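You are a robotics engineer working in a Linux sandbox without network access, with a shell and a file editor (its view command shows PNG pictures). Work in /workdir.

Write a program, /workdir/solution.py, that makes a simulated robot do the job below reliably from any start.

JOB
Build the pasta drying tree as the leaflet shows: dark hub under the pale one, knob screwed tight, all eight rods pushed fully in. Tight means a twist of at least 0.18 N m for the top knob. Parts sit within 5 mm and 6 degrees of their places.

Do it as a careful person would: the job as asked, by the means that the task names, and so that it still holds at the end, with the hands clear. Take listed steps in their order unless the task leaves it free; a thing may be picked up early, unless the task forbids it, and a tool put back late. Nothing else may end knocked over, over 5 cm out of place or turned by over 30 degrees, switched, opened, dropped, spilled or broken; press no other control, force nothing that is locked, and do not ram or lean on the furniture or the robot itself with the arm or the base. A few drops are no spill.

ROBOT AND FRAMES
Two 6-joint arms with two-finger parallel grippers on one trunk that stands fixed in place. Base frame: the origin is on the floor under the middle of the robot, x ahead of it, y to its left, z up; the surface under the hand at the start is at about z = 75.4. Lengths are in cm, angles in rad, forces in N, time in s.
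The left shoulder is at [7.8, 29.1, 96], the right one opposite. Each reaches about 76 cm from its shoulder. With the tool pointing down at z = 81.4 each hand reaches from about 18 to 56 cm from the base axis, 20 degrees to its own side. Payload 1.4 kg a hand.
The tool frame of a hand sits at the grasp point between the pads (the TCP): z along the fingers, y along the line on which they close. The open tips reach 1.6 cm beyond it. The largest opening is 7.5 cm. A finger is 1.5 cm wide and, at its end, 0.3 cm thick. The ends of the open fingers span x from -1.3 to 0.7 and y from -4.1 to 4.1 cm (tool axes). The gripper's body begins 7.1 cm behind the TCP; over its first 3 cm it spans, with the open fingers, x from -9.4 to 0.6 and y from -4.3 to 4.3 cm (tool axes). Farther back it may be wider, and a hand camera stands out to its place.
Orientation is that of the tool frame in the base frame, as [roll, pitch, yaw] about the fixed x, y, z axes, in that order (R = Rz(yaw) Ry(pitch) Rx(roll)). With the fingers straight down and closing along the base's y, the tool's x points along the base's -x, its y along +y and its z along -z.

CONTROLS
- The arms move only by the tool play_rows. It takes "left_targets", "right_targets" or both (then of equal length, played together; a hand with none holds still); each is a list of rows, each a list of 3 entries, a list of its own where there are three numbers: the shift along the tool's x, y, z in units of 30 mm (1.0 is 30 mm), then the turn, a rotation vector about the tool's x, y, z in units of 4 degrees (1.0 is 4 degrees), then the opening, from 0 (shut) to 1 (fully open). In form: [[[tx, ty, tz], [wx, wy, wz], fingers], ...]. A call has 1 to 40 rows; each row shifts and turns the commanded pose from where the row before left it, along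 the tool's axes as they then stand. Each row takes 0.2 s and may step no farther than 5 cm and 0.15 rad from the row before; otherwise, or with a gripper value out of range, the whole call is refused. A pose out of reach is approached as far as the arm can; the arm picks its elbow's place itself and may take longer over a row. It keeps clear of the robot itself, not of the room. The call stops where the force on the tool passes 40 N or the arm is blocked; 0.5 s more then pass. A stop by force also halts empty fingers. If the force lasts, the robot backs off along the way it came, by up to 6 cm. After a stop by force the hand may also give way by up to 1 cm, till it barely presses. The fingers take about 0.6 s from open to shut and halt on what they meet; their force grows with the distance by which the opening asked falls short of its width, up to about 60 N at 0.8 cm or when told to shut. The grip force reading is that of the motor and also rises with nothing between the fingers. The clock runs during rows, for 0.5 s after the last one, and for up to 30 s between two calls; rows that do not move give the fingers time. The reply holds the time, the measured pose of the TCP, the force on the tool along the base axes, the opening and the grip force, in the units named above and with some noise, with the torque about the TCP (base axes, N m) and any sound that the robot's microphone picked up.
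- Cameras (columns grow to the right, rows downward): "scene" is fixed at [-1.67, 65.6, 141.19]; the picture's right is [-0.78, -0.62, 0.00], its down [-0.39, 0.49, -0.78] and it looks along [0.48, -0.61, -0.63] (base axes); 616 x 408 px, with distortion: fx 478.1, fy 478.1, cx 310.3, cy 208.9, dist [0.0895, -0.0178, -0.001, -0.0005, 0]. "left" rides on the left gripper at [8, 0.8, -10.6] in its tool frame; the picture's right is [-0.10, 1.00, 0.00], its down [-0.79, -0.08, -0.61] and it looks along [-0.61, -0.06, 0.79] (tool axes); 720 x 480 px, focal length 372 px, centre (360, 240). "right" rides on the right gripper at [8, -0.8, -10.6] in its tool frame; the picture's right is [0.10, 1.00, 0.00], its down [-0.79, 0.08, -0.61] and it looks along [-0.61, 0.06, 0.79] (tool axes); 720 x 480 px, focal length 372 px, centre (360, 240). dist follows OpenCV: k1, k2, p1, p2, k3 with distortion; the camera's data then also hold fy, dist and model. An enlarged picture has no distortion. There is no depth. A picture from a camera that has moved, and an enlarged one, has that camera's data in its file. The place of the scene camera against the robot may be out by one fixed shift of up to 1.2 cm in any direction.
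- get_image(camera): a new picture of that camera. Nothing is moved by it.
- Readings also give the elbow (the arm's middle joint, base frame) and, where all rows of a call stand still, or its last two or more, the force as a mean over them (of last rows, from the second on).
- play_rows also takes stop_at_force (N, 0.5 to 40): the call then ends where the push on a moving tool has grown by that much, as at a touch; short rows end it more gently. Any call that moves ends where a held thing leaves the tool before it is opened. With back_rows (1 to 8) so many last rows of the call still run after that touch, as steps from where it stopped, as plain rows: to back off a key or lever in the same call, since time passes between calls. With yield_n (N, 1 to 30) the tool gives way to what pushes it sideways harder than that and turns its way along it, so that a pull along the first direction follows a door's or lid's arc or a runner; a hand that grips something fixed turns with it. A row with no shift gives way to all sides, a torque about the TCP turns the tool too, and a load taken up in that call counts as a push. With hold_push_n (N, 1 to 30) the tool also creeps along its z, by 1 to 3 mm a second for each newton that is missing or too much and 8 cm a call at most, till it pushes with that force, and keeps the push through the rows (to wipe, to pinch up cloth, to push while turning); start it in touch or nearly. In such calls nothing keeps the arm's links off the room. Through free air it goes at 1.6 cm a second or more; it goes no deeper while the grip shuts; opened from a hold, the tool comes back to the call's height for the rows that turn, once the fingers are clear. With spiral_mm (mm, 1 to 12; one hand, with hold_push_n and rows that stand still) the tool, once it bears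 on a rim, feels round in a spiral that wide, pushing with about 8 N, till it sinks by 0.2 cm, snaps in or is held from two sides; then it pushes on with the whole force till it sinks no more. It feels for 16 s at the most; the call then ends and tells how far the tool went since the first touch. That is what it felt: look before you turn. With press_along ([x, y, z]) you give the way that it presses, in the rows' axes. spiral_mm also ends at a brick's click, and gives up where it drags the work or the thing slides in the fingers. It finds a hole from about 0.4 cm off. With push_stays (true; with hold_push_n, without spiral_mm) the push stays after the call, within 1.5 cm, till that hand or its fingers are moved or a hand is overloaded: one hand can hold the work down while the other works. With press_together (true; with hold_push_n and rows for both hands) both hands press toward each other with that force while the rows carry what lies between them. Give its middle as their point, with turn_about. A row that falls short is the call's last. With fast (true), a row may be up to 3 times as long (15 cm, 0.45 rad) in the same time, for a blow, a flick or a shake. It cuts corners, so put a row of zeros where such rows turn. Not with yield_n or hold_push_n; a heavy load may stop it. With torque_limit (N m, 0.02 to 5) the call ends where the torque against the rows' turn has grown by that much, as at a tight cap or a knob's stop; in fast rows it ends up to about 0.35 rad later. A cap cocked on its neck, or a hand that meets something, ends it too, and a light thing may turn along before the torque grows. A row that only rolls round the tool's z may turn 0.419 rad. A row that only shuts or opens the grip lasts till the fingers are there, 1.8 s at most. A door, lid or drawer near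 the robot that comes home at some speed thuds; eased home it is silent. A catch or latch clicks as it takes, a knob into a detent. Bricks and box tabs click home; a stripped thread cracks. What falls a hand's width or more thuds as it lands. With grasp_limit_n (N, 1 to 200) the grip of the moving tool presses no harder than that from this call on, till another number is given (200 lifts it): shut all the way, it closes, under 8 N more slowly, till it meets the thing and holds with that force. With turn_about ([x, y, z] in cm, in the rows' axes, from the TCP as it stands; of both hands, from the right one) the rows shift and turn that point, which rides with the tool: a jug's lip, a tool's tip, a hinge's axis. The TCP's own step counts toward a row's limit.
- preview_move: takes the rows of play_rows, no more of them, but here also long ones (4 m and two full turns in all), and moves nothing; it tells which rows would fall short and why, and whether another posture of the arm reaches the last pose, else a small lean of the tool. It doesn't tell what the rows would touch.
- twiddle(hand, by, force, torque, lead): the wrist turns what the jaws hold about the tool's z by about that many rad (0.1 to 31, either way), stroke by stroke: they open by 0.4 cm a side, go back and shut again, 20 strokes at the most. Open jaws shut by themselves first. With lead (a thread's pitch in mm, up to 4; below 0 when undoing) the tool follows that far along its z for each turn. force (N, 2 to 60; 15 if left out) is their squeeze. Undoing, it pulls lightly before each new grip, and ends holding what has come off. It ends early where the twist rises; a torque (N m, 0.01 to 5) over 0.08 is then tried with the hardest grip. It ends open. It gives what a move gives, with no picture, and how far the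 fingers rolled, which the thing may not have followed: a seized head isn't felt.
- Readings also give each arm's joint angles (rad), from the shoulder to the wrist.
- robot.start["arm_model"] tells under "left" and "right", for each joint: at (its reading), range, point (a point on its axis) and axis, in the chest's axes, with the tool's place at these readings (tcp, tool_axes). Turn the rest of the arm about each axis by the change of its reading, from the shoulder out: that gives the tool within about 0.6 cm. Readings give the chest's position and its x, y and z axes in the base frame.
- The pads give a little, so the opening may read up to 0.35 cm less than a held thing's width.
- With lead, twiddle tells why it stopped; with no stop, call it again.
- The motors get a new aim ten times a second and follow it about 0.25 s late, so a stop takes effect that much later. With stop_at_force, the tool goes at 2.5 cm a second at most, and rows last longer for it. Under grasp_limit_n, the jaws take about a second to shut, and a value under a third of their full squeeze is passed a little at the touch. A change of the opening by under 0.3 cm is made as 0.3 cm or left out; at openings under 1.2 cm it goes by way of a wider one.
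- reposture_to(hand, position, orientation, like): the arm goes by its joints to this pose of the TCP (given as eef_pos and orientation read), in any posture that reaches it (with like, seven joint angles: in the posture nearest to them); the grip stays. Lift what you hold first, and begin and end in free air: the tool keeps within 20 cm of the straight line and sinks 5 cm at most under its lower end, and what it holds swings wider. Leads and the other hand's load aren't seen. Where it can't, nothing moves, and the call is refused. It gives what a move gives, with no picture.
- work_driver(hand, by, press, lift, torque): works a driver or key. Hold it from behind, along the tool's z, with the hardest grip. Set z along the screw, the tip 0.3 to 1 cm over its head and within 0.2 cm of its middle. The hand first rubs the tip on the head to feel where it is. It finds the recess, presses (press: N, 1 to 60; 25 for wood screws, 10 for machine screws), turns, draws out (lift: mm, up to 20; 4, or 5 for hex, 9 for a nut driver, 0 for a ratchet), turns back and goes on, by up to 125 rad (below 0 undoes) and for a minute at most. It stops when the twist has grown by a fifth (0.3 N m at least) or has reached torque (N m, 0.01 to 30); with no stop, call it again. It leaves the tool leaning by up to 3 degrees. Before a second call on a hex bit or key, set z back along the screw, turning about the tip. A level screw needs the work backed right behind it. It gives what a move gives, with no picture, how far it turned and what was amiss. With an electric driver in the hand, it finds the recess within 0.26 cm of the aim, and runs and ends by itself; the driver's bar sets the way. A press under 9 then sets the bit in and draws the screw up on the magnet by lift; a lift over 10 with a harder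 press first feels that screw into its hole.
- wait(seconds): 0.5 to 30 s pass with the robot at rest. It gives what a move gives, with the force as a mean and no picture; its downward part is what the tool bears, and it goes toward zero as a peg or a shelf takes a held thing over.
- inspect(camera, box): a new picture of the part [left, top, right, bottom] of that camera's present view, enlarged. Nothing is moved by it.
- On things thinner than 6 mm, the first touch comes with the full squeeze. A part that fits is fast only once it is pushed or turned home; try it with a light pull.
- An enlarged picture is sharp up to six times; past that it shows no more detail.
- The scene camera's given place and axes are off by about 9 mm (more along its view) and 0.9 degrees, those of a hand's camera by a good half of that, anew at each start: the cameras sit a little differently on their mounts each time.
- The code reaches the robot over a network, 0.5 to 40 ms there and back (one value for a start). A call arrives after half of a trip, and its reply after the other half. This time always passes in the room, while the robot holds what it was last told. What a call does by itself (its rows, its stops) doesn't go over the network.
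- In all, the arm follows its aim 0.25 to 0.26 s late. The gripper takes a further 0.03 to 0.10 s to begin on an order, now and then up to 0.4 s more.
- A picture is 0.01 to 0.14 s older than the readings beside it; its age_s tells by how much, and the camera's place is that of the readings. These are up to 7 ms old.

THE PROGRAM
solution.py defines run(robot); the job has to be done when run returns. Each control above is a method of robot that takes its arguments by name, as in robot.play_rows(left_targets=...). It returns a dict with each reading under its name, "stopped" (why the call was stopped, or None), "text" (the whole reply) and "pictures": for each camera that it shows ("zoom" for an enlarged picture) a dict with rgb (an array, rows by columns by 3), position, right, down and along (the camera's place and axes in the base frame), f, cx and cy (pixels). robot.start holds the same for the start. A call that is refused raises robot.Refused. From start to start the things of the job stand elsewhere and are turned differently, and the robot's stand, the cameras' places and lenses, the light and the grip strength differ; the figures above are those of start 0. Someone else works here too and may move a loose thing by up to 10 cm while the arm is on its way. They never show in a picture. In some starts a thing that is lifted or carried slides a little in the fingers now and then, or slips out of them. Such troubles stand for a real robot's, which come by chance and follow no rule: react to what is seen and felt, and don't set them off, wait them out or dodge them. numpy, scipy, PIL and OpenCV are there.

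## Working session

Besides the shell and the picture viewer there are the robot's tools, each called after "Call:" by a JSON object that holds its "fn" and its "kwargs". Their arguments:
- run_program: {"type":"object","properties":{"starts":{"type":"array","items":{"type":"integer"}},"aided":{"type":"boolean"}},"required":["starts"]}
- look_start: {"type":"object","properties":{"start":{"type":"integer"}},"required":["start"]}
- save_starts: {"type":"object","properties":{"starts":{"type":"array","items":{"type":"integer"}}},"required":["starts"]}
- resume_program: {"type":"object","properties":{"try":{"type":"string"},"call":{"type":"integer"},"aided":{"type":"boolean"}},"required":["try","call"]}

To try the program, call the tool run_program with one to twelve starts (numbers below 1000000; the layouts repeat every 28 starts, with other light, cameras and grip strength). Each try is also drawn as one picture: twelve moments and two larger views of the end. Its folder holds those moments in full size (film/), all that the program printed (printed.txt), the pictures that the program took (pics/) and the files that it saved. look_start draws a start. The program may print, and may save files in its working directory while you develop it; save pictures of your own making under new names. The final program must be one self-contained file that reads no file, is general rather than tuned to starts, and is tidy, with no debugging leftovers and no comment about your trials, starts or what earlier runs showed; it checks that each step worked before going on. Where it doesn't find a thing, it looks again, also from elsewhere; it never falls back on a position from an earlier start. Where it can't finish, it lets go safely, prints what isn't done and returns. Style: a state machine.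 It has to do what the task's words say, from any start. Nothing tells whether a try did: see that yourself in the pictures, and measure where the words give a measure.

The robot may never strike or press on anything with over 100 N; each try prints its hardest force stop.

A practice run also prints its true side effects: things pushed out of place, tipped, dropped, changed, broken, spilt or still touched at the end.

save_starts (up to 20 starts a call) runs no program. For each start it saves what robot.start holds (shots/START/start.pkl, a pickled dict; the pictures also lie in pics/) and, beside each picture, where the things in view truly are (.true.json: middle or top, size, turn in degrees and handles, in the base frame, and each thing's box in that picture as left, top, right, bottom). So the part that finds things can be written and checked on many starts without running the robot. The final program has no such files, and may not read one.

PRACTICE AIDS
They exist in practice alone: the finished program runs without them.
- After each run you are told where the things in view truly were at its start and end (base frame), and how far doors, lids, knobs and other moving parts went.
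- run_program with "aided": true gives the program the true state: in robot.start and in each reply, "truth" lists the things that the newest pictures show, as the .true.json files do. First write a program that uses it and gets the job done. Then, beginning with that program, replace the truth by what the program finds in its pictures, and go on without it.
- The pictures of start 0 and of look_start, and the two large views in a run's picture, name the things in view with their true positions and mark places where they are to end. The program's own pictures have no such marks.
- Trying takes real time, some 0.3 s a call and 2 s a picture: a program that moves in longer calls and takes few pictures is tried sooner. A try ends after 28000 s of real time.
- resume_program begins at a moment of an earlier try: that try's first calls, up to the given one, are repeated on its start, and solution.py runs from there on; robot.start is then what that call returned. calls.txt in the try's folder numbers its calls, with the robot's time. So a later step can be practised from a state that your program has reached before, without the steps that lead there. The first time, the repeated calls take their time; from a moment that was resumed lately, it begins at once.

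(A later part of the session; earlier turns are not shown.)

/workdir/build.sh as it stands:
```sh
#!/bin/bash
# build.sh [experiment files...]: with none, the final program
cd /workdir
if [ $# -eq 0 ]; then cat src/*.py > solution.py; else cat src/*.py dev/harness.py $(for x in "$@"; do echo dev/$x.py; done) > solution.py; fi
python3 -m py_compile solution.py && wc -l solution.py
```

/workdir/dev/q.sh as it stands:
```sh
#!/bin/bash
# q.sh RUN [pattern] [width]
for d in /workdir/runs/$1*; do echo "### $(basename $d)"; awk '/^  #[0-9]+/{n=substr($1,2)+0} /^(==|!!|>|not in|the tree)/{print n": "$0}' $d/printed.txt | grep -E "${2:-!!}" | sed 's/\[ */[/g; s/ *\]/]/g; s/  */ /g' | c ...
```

```bash
cd /workdir
dev/q.sh 028 '!!' 170 | awk '{k=$0; sub(/^[0-9]+: /,"",k); if(k==last){n++} else {if(n>0)print "   (x" n+1 ")"; n=0; print}; last=k}' | head -150
```

```text
### 028_start130
102: !! DROPPED pale hub 0.0 from [51.77 35.86 80.24] [([51.9, 35.4, 78.0], -90.0, 0)]
104: !! TROUBLE PRESENT a move was cut short: dropped
150: !! DROPPED knob 0.4 from [52.8 -9.29 97.04] [([53.1, -11.8, 78.2], 14.0, 0)]
152: !! TROUBLE PRESENT a move was cut short: dropped
384: !! DROPPED rod 5 0.15 from [37.86 -16. 81.01] [([38.2, -16.3, 77.1], -1.0, 5)]
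386: !! TROUBLE PRESENT a move was cut short: dropped
481: !! DROPPED rod 1 0.15 from [39.58 24.82 80.71] [([40.2, 27.4, 78.0], -4.0, 17), ([52.1, 2.8, 100.7], -2.0, 90)]
483: !! TROUBLE PRESENT a move was cut short: dropped
### 028_start131
54: !! DROPPED post 0.0 from [53.49 -33.19 83.18] [([52.0, -34.0, 90.8], -90.0, 0)]
56: !! TROUBLE PRESENT a move was cut short: dropped
73: !! TROUBLE PRESENT the post could not be lined up
112: !! TROUBLE LOCATE the base is nowhere to be seen
   (x7)
### 028_start135
32: !! DROPPED post 0.8 from [51.83 -0.86 83.41] [([51.1, -1.9, 93.4], -92.0, 1)]
34: !! TROUBLE PRESENT a move was cut short: dropped
46: !! TROUBLE PRESENT something is in the right hand's way
   (x2)
62: !! TROUBLE REGRIP no grip gets the post to its place
109: !! DROPPED dark hub 0.8 from [53.37 9.08 109.37] [([52.8, 8.2, 80.6], -89.0, 0)]
111: !! TROUBLE PRESENT a move was cut short: dropped
182: !! DROPPED pale hub 0.8 from [55.77 10.19 103.02] [([57.8, 13.2, 79.4], -7.0, 90)]
184: !! TROUBLE PRESENT a move was cut short: dropped
195: !! TROUBLE GRASP no grip gets the pale hub to its place
   (x6)
### 028_start137
33: !! DROPPED post 0.15 from [56.88 -28.01 82.59] [([57.0, -27.9, 93.8], -86.0, 0)]
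35: !! TROUBLE PRESENT a move was cut short: dropped
52: !! TROUBLE PRESENT something is in the right hand's way
142: !! DROPPED pale hub 0.8 from [52.92 6.17 107.31] [([61.4, 11.9, 78.0], 24.0, 180)]
144: !! TROUBLE PRESENT a move was cut short: dropped
153: !! TROUBLE VERIFY the pale hub stands 0.44 cm out of its seat
162: !! TROUBLE GRASP the pale hub is not where it was
430: !! DROPPED rod 5 0.4 from [52.25 -8.31 84.25] [([52.4, -8.2, 77.1], -2.0, 90)]
432: !! TROUBLE PRESENT a move was cut short: dropped
525: !! DROPPED rod 1 0.0 from [40.75 24.52 80.08] [([57.0, 2.8, 100.7], -2.0, 179)]
527: !! TROUBLE PRESENT a move was cut short: dropped
### 028_start138
164: !! DROPPED knob 0.8 from [40.51 -6.36 106.01] [([28.6, -20.5, 78.2], 147.0, 165)]
166: !! TROUBLE PRESENT a move was cut short: dropped
181: !! TROUBLE GRASP no grip gets the knob to its place
   (x6)
### 028_start139
32: !! DROPPED post 0.15 from [61.35 -22.25 82.03] [([61.5, -23.0, 93.8], -91.0, 0)]
34: !! TROUBLE PRESENT a move was cut short: dropped
127: !! TROUBLE GRASP the pale hub is not where it was
149: !! DROPPED pale hub 0.4 from [61.99 18.28 97.03] [([61.5, 17.5, 78.0], -114.0, 0)]
151: !! TROUBLE PRESENT a move was cut short: dropped
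162: !! TROUBLE GRASP no grip gets the pale hub to its place
   (x5)
### 028_start141
31: !! DROPPED post 0.0 from [56.87 -29.62 83.14] [([57.0, -29.1, 90.8], -90.0, 0)]
33: !! TROUBLE PRESENT a move was cut short: dropped
50: !! TROUBLE PRESENT the post could not be lined up
84: !! TROUBLE LOCATE the base is nowhere to be seen
   (x7)
### 028_start143
67: !! DROPPED dark hub 0.8 from [46.42 9.22 80.03] [([46.5, 9.9, 78.0], -111.0, 0)]
69: !! TROUBLE REGRIP a move was cut short: dropped
135: !! DROPPED pale hub 0.8 from [47.41 -1.56 105.76] [([49.1, 2.4, 79.4], -49.0, 36)]
137: !! TROUBLE PRESENT a move was cut short: dropped
202: !! TROUBLE LOCATE the pale hub is nowhere to be seen
```

```bash
cd /workdir; ls; wc -l src/*; cat build.sh; cat src/l_job*
```

```text
__pycache__
build.sh
dev
pics
runs
shots
solution.py
src
src_024
src_025
src_026
src_027
src_old
start0
   194 src/a_geom.py
   295 src/b_shapes.py
   201 src/c_belief.py
   325 src/d_vision.py
    92 src/e_plan.py
   239 src/f_arm.py
   280 src/g_look.py
   209 src/h_grip.py
   113 src/i_fit.py
    85 src/j_knob.py
   117 src/k_rods.py
   214 src/l_job.py
  2364 total
#!/bin/bash
# build.sh [experiment files...]: with none, the final program
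cd /workdir
if [ $# -eq 0 ]; then cat src/*.py > solution.py; else cat src/*.py dev/harness.py $(for x in "$@"; do echo dev/$x.py; done) > solution.py; fi
python3 -m py_compile solution.py && wc -l solution.py
# ---------------------------------------------------------------- the job

State = enum.Enum("State", "SURVEY CHOOSE LOCATE GRASP REGRIP PRESENT INSERT SCREW VERIFY RECOVER FINISH DONE")
PATIENCE = 60
SURVEY_POSES = [(27, 31, 101, 0, 25), (25, 22, 108, 0, 40), (26, 36, 105, 20, 25), (28, 26, 104, -15, 15)]


class Job(Presser):
    """The state machine: each state is the method of its name, and returns the state that follows."""

    def __init__(self, robot):
        super().__init__(robot)
        self.post.assign(self.base, shift(z=COLLAR_TOP - SOCKET_DEPTH), SOCKET_DEPTH)
        for k, hub in enumerate(self.hubs):
            bottom = SHOULDER + k * HUB_THICK
            hub.assign(self.post, pose(rz(k * 45 * DEG), (0, 0, bottom + HUB_THICK / 2)), STUD_TOP - bottom)
        self.knob.assign(self.post, shift(z=SPIGOT_TOP + KNOB_HALF), STUD_TOP - SPIGOT_TOP)
        self.part, self.steps, self.retries, self.tight = None, 0, 0, False

    @property
    def arm(self):
        """The arm that holds a part, if any does."""
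        return next((arm for arm in self.arms if arm.held), None)

    def run(self, state=State.SURVEY):
        while state is not State.DONE:
            self.steps += 1
            if self.steps > PATIENCE:
                state = State.FINISH
            try:
                state = getattr(self, state.name.lower())()
            except (Trouble, ValueError, np.linalg.LinAlgError) as trouble:
                print(f"{state.name}: {trouble}")
                self.failures += 1
                self.retries += 1
                state = State.DONE if state is State.FINISH else State.RECOVER

    def survey(self):
        """Finds the board and the base from afar, and the small parts from nearby."""
        x, y, z, azimuth, tilt = SURVEY_POSES[self.failures % len(SURVEY_POSES)]
        for arm in self.arms:
            arm.relax()
        for arm in self.arms:
            arm.go(ik(arm.side, pose(aim(azimuth * SIDE[arm.side], tilt), (x, -y * SIDE[arm.side], z))))
        views = [self.view(eye) for eye in (None, *self.arms)]
        if not self.find_board(views):
            raise Trouble("the board is not seen")
        guesses = {part: part.local for part in (self.base, *self.small) if self.spot(views[1:], part)}
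        for part in self.small:
            part.lose()
        for part in self.small:
            if part in guesses:
                self.set_down(part, guesses[part])
            with contextlib.suppress(Trouble):
                self.seek(part)
        self.steps = self.failures = 0
        return State.CHOOSE

    def choose(self):
        """Picks the next part in the leaflet's order, and what has to be done with it."""
        todo = [part for part in self.parts if not part.fitted]
        if not self.board.known:
            return State.SURVEY
        if not todo:
            return State.FINISH
        if todo[0].kind is not ROD:
            self.part = todo[0]
        else:
            self.part = next((rod for rod in todo if rod.host), None) or self.next_rod()
        if self.arm and self.arm.held is self.part:
            return State.REGRIP if self.retries % 4 == 3 else State.PRESENT
        if self.part.begun:
            return State.SCREW if self.part is self.knob else State.GRASP
        return State.LOCATE

    def locate(self):
        """Makes sure where a loose part lies; one that was lost at its seat may have dropped into it."""
        part = self.part
        if not part.known and part.host and part.last is not None:
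            if norm(offset(part.home, part.last)[:3]) < part.depth + HOVER + 2 and self.seen_in_seat(part):
                return State.VERIFY
        for other in self.small if self.failures > 1 and not part.known else ():
            if other.parent is self.board:
                other.lose()
        if not part.known and part is self.post:
            self.check_stand()
        if not part.known or not part.shape.shaft:
            self.seek(part)
        if part is not self.base:
            return State.GRASP
        if part.last is not None:
            part.rename_axes(max(part.kind.spins, key=lambda spin: np.trace((inv(part.last) @ part.T @ spin)[:3, :3])))
        part.fitted = True
        return State.CHOOSE

    def grasp(self):
        """Takes the part by a grip that also serves at its seat, or else at a stopover."""
        part, self.retries = self.part, 0
        holds, target = self.holds(part), self.target(part)
        source = target if part.begun else self.source(part)
        _, hold = link(holds, *dict.fromkeys((source, target)))
        arm, grip = hold or self.detour(part, holds, target, source)[0]
        self.take(arm, part, source.best(arm, grip)[1] @ grip)
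        if source is target:
            return State.INSERT
        arm.slide(moved(arm.T, source.lift), 0.8)
        return State.PRESENT

    def regrip(self):
        """Lays the held part down where it can be taken by a better grip."""
        arm = self.arm
        self.lay_down(arm, self.detour(arm.held, [(0.0, arm, inv(arm.held.local))], self.target(arm.held))[1])
        return State.CHOOSE

    def present(self):
        """Carries the part to its seat and lines it up there."""
        arm, part = self.arm, self.part
        self.check_grip(arm)
        target = self.target(part)
        _, spin = target.best(arm, inv(part.local))
        if spin is None:
            return State.REGRIP
        part.rename_axes(inv(spin))
        before = part.local
        self.bring(arm, self.tool_for(part, part.depth + HOVER))
        self.sway()
        self.check_grip(arm, part.host)
        self.align(arm, part)
        if norm(offset(before, part.local)[:3]) > 0.7 and target.cost(arm, target.T @ inv(part.local)) == np.inf:
            raise Trouble(f"the {part.name} has slid in the fingers")
        return State.INSERT

    def insert(self):
        arm, part = self.arm, self.part
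        if part.kind is ROD:
            self.press(arm, part)
        else:
            newtons, step, bottom = (3.0, 0.5, KNOB_RISE + 0.35) if part is self.knob else (4.5, 0.9, 0.6)
            self.feed(arm, part, newtons, step, bottom)
            if part.height > bottom + 0.8 * (part is not self.knob):
                raise Trouble(f"the {part.name} sticks {part.height:.1f} cm short of its seat")
            self.release(arm, part.host, 0.05, 1)
        self.seen_in_seat(part)
        return State.VERIFY

    def screw(self):
        self.screw_down()
        self.tight = True
        self.seen_in_seat(self.knob)
        return State.VERIFY

    def verify(self):
        """Judges how the part was seen to sit."""
        part = self.part
        if not part.known:
            raise Trouble(f"the {part.name} is not in its seat")
        if part is self.knob and not self.tight:
            return State.SCREW
        if part.height > 0.4 + 0.025 * min(self.failures, 3):
            raise Trouble(f"the {part.name} stands {part.height:.2f} cm out of its seat")
        part.put(part.host, part.local @ shift(z=-part.height), (0.04, 0.04, 0.1), 0.7 * part.kind.turns)
        part.fitted, self.steps, self.failures = True, 0, 0
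        print(f"the {part.name} is in its place")
        return State.CHOOSE

    def recover(self):
        """Frees both hands, and makes sure that the tree still stands where it did."""
        self.free_hands()
        if self.base.fitted:
            self.spring_back()
            self.base.loosen((0.3, 0.3, 0), (0, 0, 2))
            if not any(self.look(eye, self.base) for eye in (*self.arms, None)):
                self.base.lose()
        return State.CHOOSE

    def free_hands(self):
        """Backs a held part out of its seat, opens the empty hands and sends them to rest."""
        self.call("wait", seconds=1.0)
        for arm in sorted(self.arms, key=lambda a: a.held is None):
            if arm.held and not self.grip_holds(arm, arm.held):
                arm.held.lose()
                arm.held = None
            if not arm.held and arm.opening == 0:
                arm.open_to(arm.gap + JAW_ROOM)
            with contextlib.suppress(Trouble):
                arm.relax()
                if arm.held and arm.held.host.known:
                    self.back_out(arm, arm.held)
                elif arm.clearance()(arm.q) < 1.5:
                    self.draw_back(arm)
        for arm in self.arms:
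            if not arm.held:
                with contextlib.suppress(Trouble):
                    arm.retire()

    def finish(self):
        """Lays down what is still held, takes the hands away and tells what is not done."""
        todo = [part.name for part in self.parts if not part.fitted]
        print("not in place: " + ", ".join(todo) if todo else "the tree is built")
        self.free_hands()
        arm = self.arm
        for drop in (0.0, 1.5, 4.0) if arm else ():
            spots = (s for s in self.stopovers(arm.held, drop) if s.best(arm, inv(arm.held.local))[0] < np.inf)
            for stopover in itertools.islice(spots, 3):
                with contextlib.suppress(Trouble):
                    self.lay_down(arm, stopover)
                if not arm.held:
                    arm.retire()
                    return State.DONE
        return State.DONE


def run(robot):
    Job(robot).run()
```

```bash
cd /workdir; cat src/h_grip*
```

```text
# ---------------------------------------------------------------- choosing grips, taking and releasing

STANDOFF, JAW_ROOM, HOVER = 4.5, 1.9, 3.0
NOTHING = (np.inf, None)


def cheaper(*choices):
    return min(choices, key=lambda choice: choice[0])


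def cheapest(options, whole_cost):
    """The best (cost, result) of some (least cost, option) pairs; a whole cost is worked out only where it matters."""
    best = NOTHING
    for least, option in sorted(options, key=lambda pair: pair[0]):
        if least >= best[0]:
            break
        best = cheaper(best, whole_cost(least, option))
    return best


def cramp(q):
    return 0.08 / (leeway(q) + 0.02) if leeway(q) > 0.02 else np.inf


def jaw_gap(part):
    return min(OPENING, part.kind.width + JAW_ROOM)


def ease(arm, room, poses, gap):
    """What it costs the hand to be at these poses: infinite where it does not get there or touches something."""
    cost = 0.0
    for T in poses:
        q = arm.posture(T, 0.025 if arm.held else 0.04)
        if q is None:
            return np.inf
        balls = arm.balls(q, gap)
        balls[:, 3] += np.minimum(0.05 * norm(balls[:, :3] - T[:3, 3]), 0.8) / (1 + arm.rig.failures + 0.5 * bool(arm.held))
        clear = min(room.clearance(balls), own_room(arm.side, q))
        if clear < 0.05:
            return np.inf
        cost = max(cost, cramp(q) + 0.1 / (min(clear, 1.0) + 0.1))
    return cost


class Station:
    """A pose at which a part is taken or left, the way out of it, and what each grip costs there."""

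    def __init__(self, rig, part, T, lift):
        self.rig, self.part, self.T, self.lift = rig, part, T, lift
        self.room, self.options, self.choices = rig.room([part]), {}, {}

    def toll(self, arm, tool, q):
        """What this sort of station adds to the cost of a tool pose."""
        return 0.0

    def cost(self, arm, tool):
        cost = ease(arm, self.room, [tool, moved(tool, self.lift), tool @ shift(z=-STANDOFF)], jaw_gap(self.part))
        return cost + self.toll(arm, tool, arm.posture(tool)) if cost < np.inf else cost

    def spins(self, arm, grip):
        """(least cost, spin) for the part's symmetries under which the arm reaches the grip."""
        key = arm, grip.tobytes()
        if key not in self.options:
            self.options[key] = []
            for spin, tool in zip(self.part.kind.spins, self.T @ self.part.kind.spins @ grip):
                q = arm.posture(tool, 0.025) if tool[2, 2] < 0.5 else None
                if q is not None:
                    self.options[key].append((cramp(q) + self.toll(arm, tool, q), spin))
        return self.options[key]

    def least(self, arm, grip):
        return min((cost for cost, _ in self.spins(arm, grip)), default=np.inf)

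    def best(self, arm, grip):
        key = arm, grip.tobytes()
        if key not in self.choices:
            self.choices[key] = cheapest(self.spins(arm, grip), lambda _, spin: (self.cost(arm, self.T @ spin @ grip), spin))
        return self.choices[key]


class Resting(Station):
    """A station at which the part lies loose, or is let go just over that; the jaws should close level there."""

    def __init__(self, rig, part, local, drop=0.0, lift=2.0):
        super().__init__(rig, part, moved(rig.board.T @ local, drop * UP), lift * UP)
        self.local = local

    def toll(self, arm, tool, q):
        return 5 * tool[2, 1] ** 2 if abs(tool[2, 1]) < 0.55 else np.inf


def link(holds, *stations):
    """The best (cost, (arm, grip)) of some (cost, arm, grip) holds that serves at all these stations."""
    def total(cost, arm, grip, price):
        for station in stations:
            cost += price(station, arm, grip) if cost < np.inf else 0.0
        return cost

    options = [(total(*hold, Station.least), hold) for hold in holds]
    return cheapest(options, lambda _, hold: (total(*hold, lambda s, a, g: s.best(a, g)[0]), hold[1:]))


class Handler(Scout):
    """Takes parts and lets them go."""

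    def holds(self, part):
        return [(cost + self.whim(), arm, grip) for arm in self.arms for cost, grip in part.kind.grips]

    def source(self, part):
        return Resting(self, part, inv(self.board.T) @ part.T, lift=6.0 if part is self.post else 2.0)

    def stopovers(self, part, drop=0.0):
        """Free places at which the part could lie, in no order: on the board, or for a rod on the racks."""
        room = self.clutter(part)
        for local in self.rng.permutation(RACK_PLACES) if part.kind is ROD else ():
            if room.clearance(placed(self.board.T @ local, part.shape.balls) + (0, 0, 1.5, 1.3)) > 0:
                yield Resting(self, part, local, drop)
        for _ in range(600):
            R = part.kind.rests[self.rng.integers(len(part.kind.rests))]
            xy = (self.rng.uniform(-15, 5), self.rng.uniform(-36, 36))
            local = pose(R, (*xy, np.ptp(part.shape.corners @ R[2]) / 2) - R @ part.kind.middle)
            under = self.ground((apply(local, part.shape.corners)[:, None, :2] + square(0.5)).reshape(-1, 2))
            wide = level(level(placed(local, part.shape.balls)[:, :2], 2.6), 2.5)
            if not under.any() and room.clearance(placed(self.board.T, wide)) > 0:
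                yield Resting(self, part, local, drop)

    def detour(self, part, holds, target, *sources):
        """The best (arm, grip) hold and stopover for getting a part to its target with a change of grip."""
        best = NOTHING
        first = [hold for hold in holds if all(s.best(*hold[1:])[0] < np.inf for s in sources)]
        second = [hold for hold in self.holds(part) if target.best(*hold[1:])[0] < np.inf]
        for count, stopover in enumerate(self.stopovers(part, 0.0 if sources else 0.2 * min(1 + self.failures, 4))):
            if best[0] < 1.5 + count / 10:
                break
            cost, hold = link(first, stopover, *sources)
            if cost < best[0]:
                best = cheaper(best, (cost + min(link(second, stopover, target)[0], 15.0), (hold, stopover)))
        if best is NOTHING:
            raise Trouble(f"no grip gets the {part.name} to its place")
        return best[1]

    def bring(self, arm, T):
        """Moves a hand to a pose, with the other arm out of the way."""
        q, = arm.postures([T])
        self.make_way(arm, arm.bulk(q))
        arm.go(q)

    def grip_holds(self, arm, part):
        return abs(arm.gap - part.kind.width + 0.1) < 0.35

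    def stand_before(self, arm, part, grip):
        arm.open_to(jaw_gap(part))
        self.bring(arm, part.T @ grip @ shift(z=-STANDOFF))

    def clasp(self, arm, part, grip, newtons=200):
        arm.settle(part.T @ grip, within=0.3)
        arm.shut(newtons)
        if not self.grip_holds(arm, part):
            raise Trouble(f"the fingers missed the {part.name}")

    def take(self, arm, part, grip):
        """Grips the part where the hand's camera shows it."""
        self.stand_before(arm, part, grip)
        if not part.begun:
            part.loosen((0.3, 0.3, 0.03), (0.3, 0.3, 2), part.place)
        if not self.look(arm, part, around=[]):
            part.lose()
            raise Trouble(f"the {part.name} is not where it was")
        self.clasp(arm, part, grip)
        part.hand_over(arm, 0.15, 1.5)
        arm.held = part

    def check_grip(self, arm, *others):
        """Finds the held part anew, as it may have slid or turned between the fingers."""
        part = arm.held
        for wider in (1, 2.5):
            part.loosen((0.9 * wider, 0.03, 0.9 * wider), (0.5, 5.0 * wider, 0.5), np.zeros(3))
            if self.grip_holds(arm, part) and part in self.look(arm, part, *others, around=[]):
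                return
        raise Trouble(f"the {part.name} is not seen in the hand")

    def let_go(self, arm, gap):
        """Opens the hand without a jerk."""
        arm.play([arm.command(arm.q)])
        arm.open_to(gap)

    def draw_back(self, arm):
        """Draws the hand back along its fingers, as far as the arm allows."""
        postures = (arm.posture(T) for T in between(arm.T, arm.T @ shift(z=-STANDOFF), 1.2))
        arm.play(arm.led([arm.q, *itertools.takewhile(lambda q: q is not None, postures)]))

    def release(self, arm, parent, cm, degrees):
        part, arm.held = arm.held, None
        part.hand_over(parent, cm, degrees)
        self.let_go(arm, jaw_gap(part))
        self.draw_back(arm)

    def lay_down(self, arm, stopover):
        part = arm.held
        part.rename_axes(inv(stopover.best(arm, inv(part.local))[1]))
        self.bring(arm, moved(stopover.T, stopover.lift) @ inv(part.local))
        with contextlib.suppress(Trouble):
            self.check_grip(arm)
        arm.settle(moved(stopover.T, 0.4 * UP) @ inv(part.local), within=0.3)
        arm.slide(moved(stopover.T, -0.25 * UP) @ inv(part.local), 0.3)
        self.release(arm, self.board, 0.3, 3)
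        self.set_down(part, stopover.local)
```

```bash
cd /workdir; cat src/g_look*
```

```text
# ---------------------------------------------------------------- finding things

BOARD_TONE, TONE_DOUBT = np.array([4.8, -0.17, 0.04]), np.array([0.3, 0.11, 0.035])
SURE, SEEN, LIKELY, MISSED = 0.66, 0.55, 0.45, 0.4
WHOLE_TABLE = (-20, 30, -45, 45)
LOOKOUTS = [(x, y, 0.0) for x in (-6, 16) for y in (-38, -22, -7, 7, 22, 38)]


class Scout(Rig):
    """Keeps the belief true by looking."""

    def rough_boards(self, views):
        """Likely poses of the board, best first: where the pictures are blue, with wood all round."""
        points, blue, out = level(grid(0, 128, -64, 64, 1.0), BOARD_Z), np.zeros(128 * 128, np.float32), []
        for view in views:
            warmth = view.tones(points)[:, 1]
            blue += view.sees(points, []) * (1.0 * (warmth < -0.06) - (warmth > 0.15))
        for yaw in np.arange(-90, 90, 3) * DEG:
            beyond = (np.abs(grid(-46, 47, -46, 47, 1.0) @ rz(yaw)[:2, :2]) - BOARD_HALF).max(1).reshape(93, 93)
            pattern = np.select([beyond < -6, beyond < 0, beyond < 4], [0.3, 1.0, -1.5]).astype(np.float32)
            score = cv2.filter2D(blue.reshape(128, 128), -1, pattern, borderType=cv2.BORDER_CONSTANT)
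            tops = np.flatnonzero(score >= cv2.dilate(score, np.ones((9, 9))))
            out += [(score.flat[i], pose(rz(yaw), points[i])) for i in tops if score.flat[i] > 0.5 * score.max() > 0]
        return [T for _, T in sorted(out, key=lambda pair: -pair[0])]

    def fit_board(self, views, guess):
        """Fits the board, with the rods on their racks and the post in its stand. Returns how many views agree."""
        self.board.put(None, guess, (2.5, 2.5, 0.4), (0.05, 0.05, 3))
        self.post.put(self.board, STAND, 0.05, 0.5)
        for rod, notch in zip(self.rods, NOTCHES):
            rod.put(self.board, notch, (0.02, 0.04, 0.3), 0.15 * rod.kind.turns)
        fitted = []
        for view in views + views:
            if view not in fitted:
                fit = Fit(self.belief, view, self.things)
                fit.search(fit.things, count=5, rounds=3 * bool(fitted))
                if sum(fit.found.values()) > 120 and fit.overall > 0.72:
                    fit.commit()
                    fitted.append(view)
                else:
                    fit.undo()
        return len(fitted)

    def find_board(self, views):
        x, cov = self.belief.x, self.belief.cov
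        for guess in self.rough_boards(views)[:6]:
            self.belief.x, self.belief.cov = x.copy(), cov.copy()
            if self.fit_board(views, guess) == len(views):
                return True
        self.belief.x, self.belief.cov = x, cov
        for thing in self.things:
            thing.anchor = None
        return False

    def examine(self, view, *targets):
        """Fits a picture; what it plainly does not show as believed is left out. Returns the targets seen."""
        fit = Fit(self.belief, view, self.things)
        groups = [[t] for t in targets if t in fit.things]
        support = fit.search(*groups or [fit.things])
        if fit.sought and not fit.clean:
            x, cov, wider = self.belief.x, self.belief.cov.copy(), fit.anew()
            view.frame.loosen(0.5, 0.6)
            carried = [t for t in targets if t.parent in self.arms and t.parent is not view.frame]
            for frame in carried + [t.parent for t in carried]:
                frame.loosen(0.35, 0.4)
            gain = wider.search(fit.things, *groups, rounds=1) - support
            if gain > 3 + 0.04 * sum(fit.sought.values()) or gain > 3 and any(wider.share(t) > fit.share(t) + 0.2 for t in carried):
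                fit = wider
            else:
                self.belief.x, self.belief.cov = x, cov
        shares = {t: fit.share(t) for t in fit.things if fit.sought.get(t, 0) >= 10}
        doubted = [t for t, share in shares.items() if share < MISSED]
        if doubted:
            fit.things, fit.others = [t for t in fit.things if t not in doubted], doubted
            fit.refine((2, 1.2, 1))
        if fit.gain is None or fit.cost > 150:
            fit.undo()
            return []
        fit.commit()
        seen = [t for t in targets if shares.get(t, 0) > SEEN]
        for thing in seen:
            self.place_lengthwise(view, thing)
        return seen

    def place_lengthwise(self, view, thing):
        """Learns from the end of a shaft how far it has slid along its axis, which its flanks do not show."""
        found = thing.shape.shaft and view.shaft_end(thing, self.things)
        if found:
            end, slip, doubt = found
            slide = view.drift(thing, end + slip * UP)[0][:2]
            along = slide[:, thing.slot][:, 2]
            slope, sigma = along @ slide / (along @ along), 0.04 + doubt + 0.7 / norm(along)
            if slip ** 2 > 6 * (self.belief.variance(slope) + sigma ** 2):
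                thing.loosen((0, 0, 2 * abs(slip)), 0)
            self.belief.learn(slope, slip, sigma)

    def likeness(self, view, part, points):
        """How much the picture has the part's colour at these points; the board serves as the measure."""
        if part.kind.colour is None:
            return np.ones(len(points))
        samples = apply(self.board.T, level(grid(-14, 15, -36, 37, 2.0), 0.05))
        samples = samples[view.sees(samples, self.things)]
        measure = np.median(view.tones(samples), axis=0) if len(samples) > 20 else BOARD_TONE
        return np.exp(-0.5 * np.square((view.tones(points) - measure - part.kind.colour) / TONE_DOUBT).sum(1))

    def ground(self, xy):
        """The height of what lies under these places, in the board's frame."""
        z = np.where((np.abs(xy) < BOARD_HALF).all(1), 0.0, -BOARD_THICK)
        return np.where(norm(xy - self.base.local[:2, 3]) < 8.8, 2.6, z) if self.base.known else z

    def leaning(self, part, xy, rests):
        """The upright ones of these rests, tipped outward, if the part is small and this place is at the board's edge."""
        beyond = np.abs(xy) - BOARD_HALF
        outward = np.r_[np.sign(xy) * (beyond == beyond.max()) * (np.abs(beyond) < 3.0), 0]
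        return [rot(27 * DEG * cross(UP, outward)) @ R for R in rests if part in self.small and outward.any() and R[2, 2] > 0.9]

    def set_down(self, part, local):
        """Believes the part to be about there: flat on the ground, unless it may lean on something."""
        part.put(self.board, local, 0.02, 0.1)
        raised = placed(part.T, part.shape.balls) + (0, 0, 1.0, 0.4)
        flat = np.ptp(self.ground(apply(local, part.shape.corners)[:, :2])) == 0 and self.clutter(part).clearance(raised) > 0.3
        if flat or part is self.base:
            part.loosen((0.5, 0.5, 0.03), (0.3, 0.3, 10), part.place)
        else:
            part.loosen(0.5, 12, part.place)

    def candidates(self, view, part, area):
        """Poses on the board or the table at which the part would look much like the picture, best first."""
        xy, board, into, out = grid(*area, 0.35), self.board.T, inv(view.T), []
        ground = self.ground(xy) + (part.kind is ROD) * (np.abs(np.abs(xy) - (6.0, 27.8)) < (2.5, 7.8)).all(1) * (xy[:, 0] < 0)
        for height, rests in itertools.groupby(part.kind.rests, lambda R: np.ptp(part.shape.corners @ R[2]).round(1) / 2):
            rests, places = list(rests), level(xy, ground + height)
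            like = self.likeness(view, part, apply(board, places + (0, 0, 0.5 * height)))
            if part in self.hubs:
                like = cv2.dilate(like.reshape(len(np.unique(xy[:, 0])), -1), np.ones((5, 5))).ravel()
            keep = np.flatnonzero(like > 0.2)
            keep = keep[view.sees(apply(board, places[keep] + (0, 0, height)), self.things)]
            tiles = np.round((xy[keep] - xy.mean(0)) / 3) @ (1000, 1) + ground[keep] / 10
            for tile in np.unique(tiles):
                cells = keep[tiles == tile]
                uv = view.pixels(apply(into @ board, places[cells]))
                centre = norm(uv - uv.mean(0)).argmin()
                turns = rests + self.leaning(part, xy[cells[centre]], rests)
                poses = [pose(R, places[cells[centre]] - R @ part.kind.middle) for R in turns]
                outlines = view.outline([(part.shape, board @ T) for T in poses], self.things, 5.0)
                for R, (_, at, normals) in zip(turns, outlines):
                    if len(at) > 9:
                        score = view.match(at, normals, uv - uv[centre]) / (len(at) + 10) + 0.15 * like[cells]
                        out.append((score.max(), pose(R, places[cells[score.argmax()]] - R @ part.kind.middle)))
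        return [T for _, T in sorted(out, key=lambda pair: -pair[0])]

    def sighting(self, view, part, area, not_at):
        """The best (merit, pose in the board's frame, view) at which a picture shows the part."""
        believed = [inv(self.board.T) @ part.T] if part.known else []
        part.anchor, tried, best = None, [], (0.0, None, view)
        others, room = self.things, self.clutter(part)
        middle = apply(self.board.T, (np.mean(area[:2]), np.mean(area[2:]), 0))
        coarse, tries = (view, 12) if area is WHOLE_TABLE else (view.shrunk(13 * norm(middle - view.T[:3, 3])), 30)
        for T in believed + self.candidates(coarse, part, area):
            place = apply(T, part.kind.middle)
            near = [R for p, R in tried if norm(place - p) < 2]
            if len(tried) > tries + 10:
                break
            if len(near) >= tries or sum(R[2] @ T[2, :3] > 0.9 for R in near) >= tries / 3 or any(norm(place - p) < 2 for p in not_at):
                continue
            self.set_down(part, T)
            if room.clearance(placed(part.T, part.shape.balls)) < -1.0:
                continue
            tried.append((place, T[:3, :3]))
            rough, fit = Fit(self.belief, coarse, [part], others), Fit(self.belief, view, [part], others)
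            rough.refine((4, 2.5, 1.5))
            fit.refine((2, 1.2, 1))
            merit = self.merit(fit, part, room)
            if merit > best[0] and (not part.shape.shaft or view.shaft_end(part, others)):
                best = (merit, part.local, view)
            fit.undo()
        part.anchor = None
        return best

    def merit(self, fit, part, room):
        """The share of a part's edges that a fit has found, less for an odd colour, for leaning and for lying in something."""
        balls = placed(part.T, part.shape.balls)
        likeness, clearance = self.likeness(fit.view, part, balls[:, :3]).mean(), room.clearance(balls)
        if likeness < 0.15 or clearance < -0.6:
            return 0.0
        odd = 0.3 * max(0.3 - likeness, 0) + 0.25 * max(-0.15 - clearance, 0) + 0.07 * (0.2 < abs(part.T[2, 2]) < 0.98)
        return fit.found.get(part, 0) / (fit.sought.get(part, 0) + 7) - 0.005 * fit.cost - odd

    def spot(self, views, part, bar=LIKELY, area=WHOLE_TABLE, not_at=()):
        """Seeks a part in an area (x, x, y, y) of the board's frame. Returns whether some picture shows it that well."""
        merit, local, view = max((self.sighting(view, part, area, not_at) for view in views), key=lambda found: found[0])
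        if merit > bar:
            self.set_down(part, local)
            self.examine(view, part)
        return part.known

    def look(self, arm, *targets, around=None):
        """Examines a picture that is enlarged around these points, or else around the targets."""
        if around is None:
            around = [corner for t in targets for corner in apply(t.T, 1.2 * t.shape.corners)]
        return self.examine(self.view(arm, around=around), *targets)

    def vantage(self, arm, points, distance, dip=50, but=(), busy=(), across=np.zeros(3)):
        """A posture from which the arm's camera sees these points well, looking down by about `dip` degrees."""
        middle, clearance, now, options = points.mean(0), arm.clearance(busy), arm.q, []
        ahead = math.atan2(*(middle - arm.foot[:3, 3])[1::-1]) / DEG
        ray = np.array([0.0, -math.sin(17 * DEG), math.cos(17 * DEG)])
        for turn, more, farther, roll in itertools.product(range(-75, 76, 15), range(-50, 31, 10), (0, 4, 9, 16), (0, -35, 35)):
            R = rz((ahead + turn) * DEG) @ ry((dip + more + 90) * DEG) @ rz((90 + roll) * DEG) @ rx(-17 * DEG)
            T = pose(R, middle - R @ ray * (distance + farther)) @ inv(arm.mount)
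            cost = (turn / 60) ** 2 + (more / 20) ** 2 + farther / 6 + abs(roll) / 60 + 4 * (R @ ray @ across) ** 2
            if all(norm(T[:3, 3] - tried) > 7 for tried in but):
                options.append((cost + self.whim(), T))
        best, things = (np.inf, None), self.things
        for cost, T in sorted(options, key=lambda option: option[0]):
            q = arm.posture(T, 0.06) if cost < best[0] else None
            if q is not None and clearance(q) > 2.0:
                arm.q = q
                view = View(self.robot.start["pictures"][arm.side], arm, arm.mount, self.arms)
                toward = points + 0.1 * (view.T[:3, 3] - points)
                best = min(best, (cost + 8 * (1 - view.sees(toward, things).mean()), q), key=lambda pair: pair[0])
                arm.q = now
        if best[1] is None:
            raise Trouble(f"the {arm.side} camera has no place to look from")
        return best[1]

    def watch(self, points, distance, dip, **wishes):
        """Brings the camera that is best placed for it to look at these points; returns its arm."""
        for arm in sorted(self.arms, key=lambda a: (a.held is not None, norm(points.mean(0) - a.foot[:3, 3]))):
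            with contextlib.suppress(Trouble):
                self.make_way(arm, level(points, 8.0))
                arm.go(self.vantage(arm, points, distance, dip, **wishes))
                return arm
        raise Trouble("no camera has a place to look from")

    def make_way(self, arm, balls):
        """Sends the other arm away if it is idle and near these balls."""
        other = self.other(arm)
        if other.opening > 0 and space_between(other.balls(other.q), balls) < 5:
            other.retire(balls)

    def confirm(self, part):
        """Finds a loose part anew from nearby, which also shows how it is turned."""
        x, y, _ = part.place
        middle = apply(part.T, COLLAR_TOP * UP if part is self.base else part.kind.middle)
        points = apply(part.T, part.shape.balls[:, :3]) if part.shape.shaft else middle + box(-2, 2, -2, 2, -1, 1)
        arm = self.watch(points, 30 if part is self.post else 21, 60)
        self.look(arm)
        around = np.vstack([points, middle + box(-4, 4, -4, 4, -2, 2)])
        bar = SURE - 0.02 * min(self.failures, 4)
        return self.spot([self.view(arm, around=around)], part, bar, (x - 3, x + 3, y - 3, y + 3))

    def seek(self, part):
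        """Finds a loose part from nearby: where it is believed to be, else wherever a picture suggests it."""
        part.last, wrong = part.T if part.known else part.last, []
        last = np.zeros(3) if part.last is None else apply(inv(self.board.T) @ part.last, part.kind.middle)
        for place in [None] * part.known + [*self.arms, None, *sorted(LOOKOUTS, key=lambda p: norm(p - last))]:
            try:
                if not part.known:
                    view = self.view(self.lookout(place) if type(place) is tuple else place)
                    self.examine(view)
                    self.spot([view], part, not_at=wrong)
                if part.known:
                    wrong.append(part.place)
                    if self.confirm(part):
                        return
            except Trouble:
                part.anchor = None
        raise Trouble(f"the {part.name} is nowhere to be seen")

    def check_stand(self):
        """Looks whether the post is in its stand."""
        self.post.put(self.board, STAND, 0.15, 1.5)
        if not self.look(self.watch(apply(self.post.T, self.post.shape.balls[:, :3]), 35, 30), self.post):
            self.post.lose()

    def lookout(self, place):
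        return self.watch(apply(self.board.T, place + box(-5, 5, -5, 5, 0, 1)), 30, 65)
```

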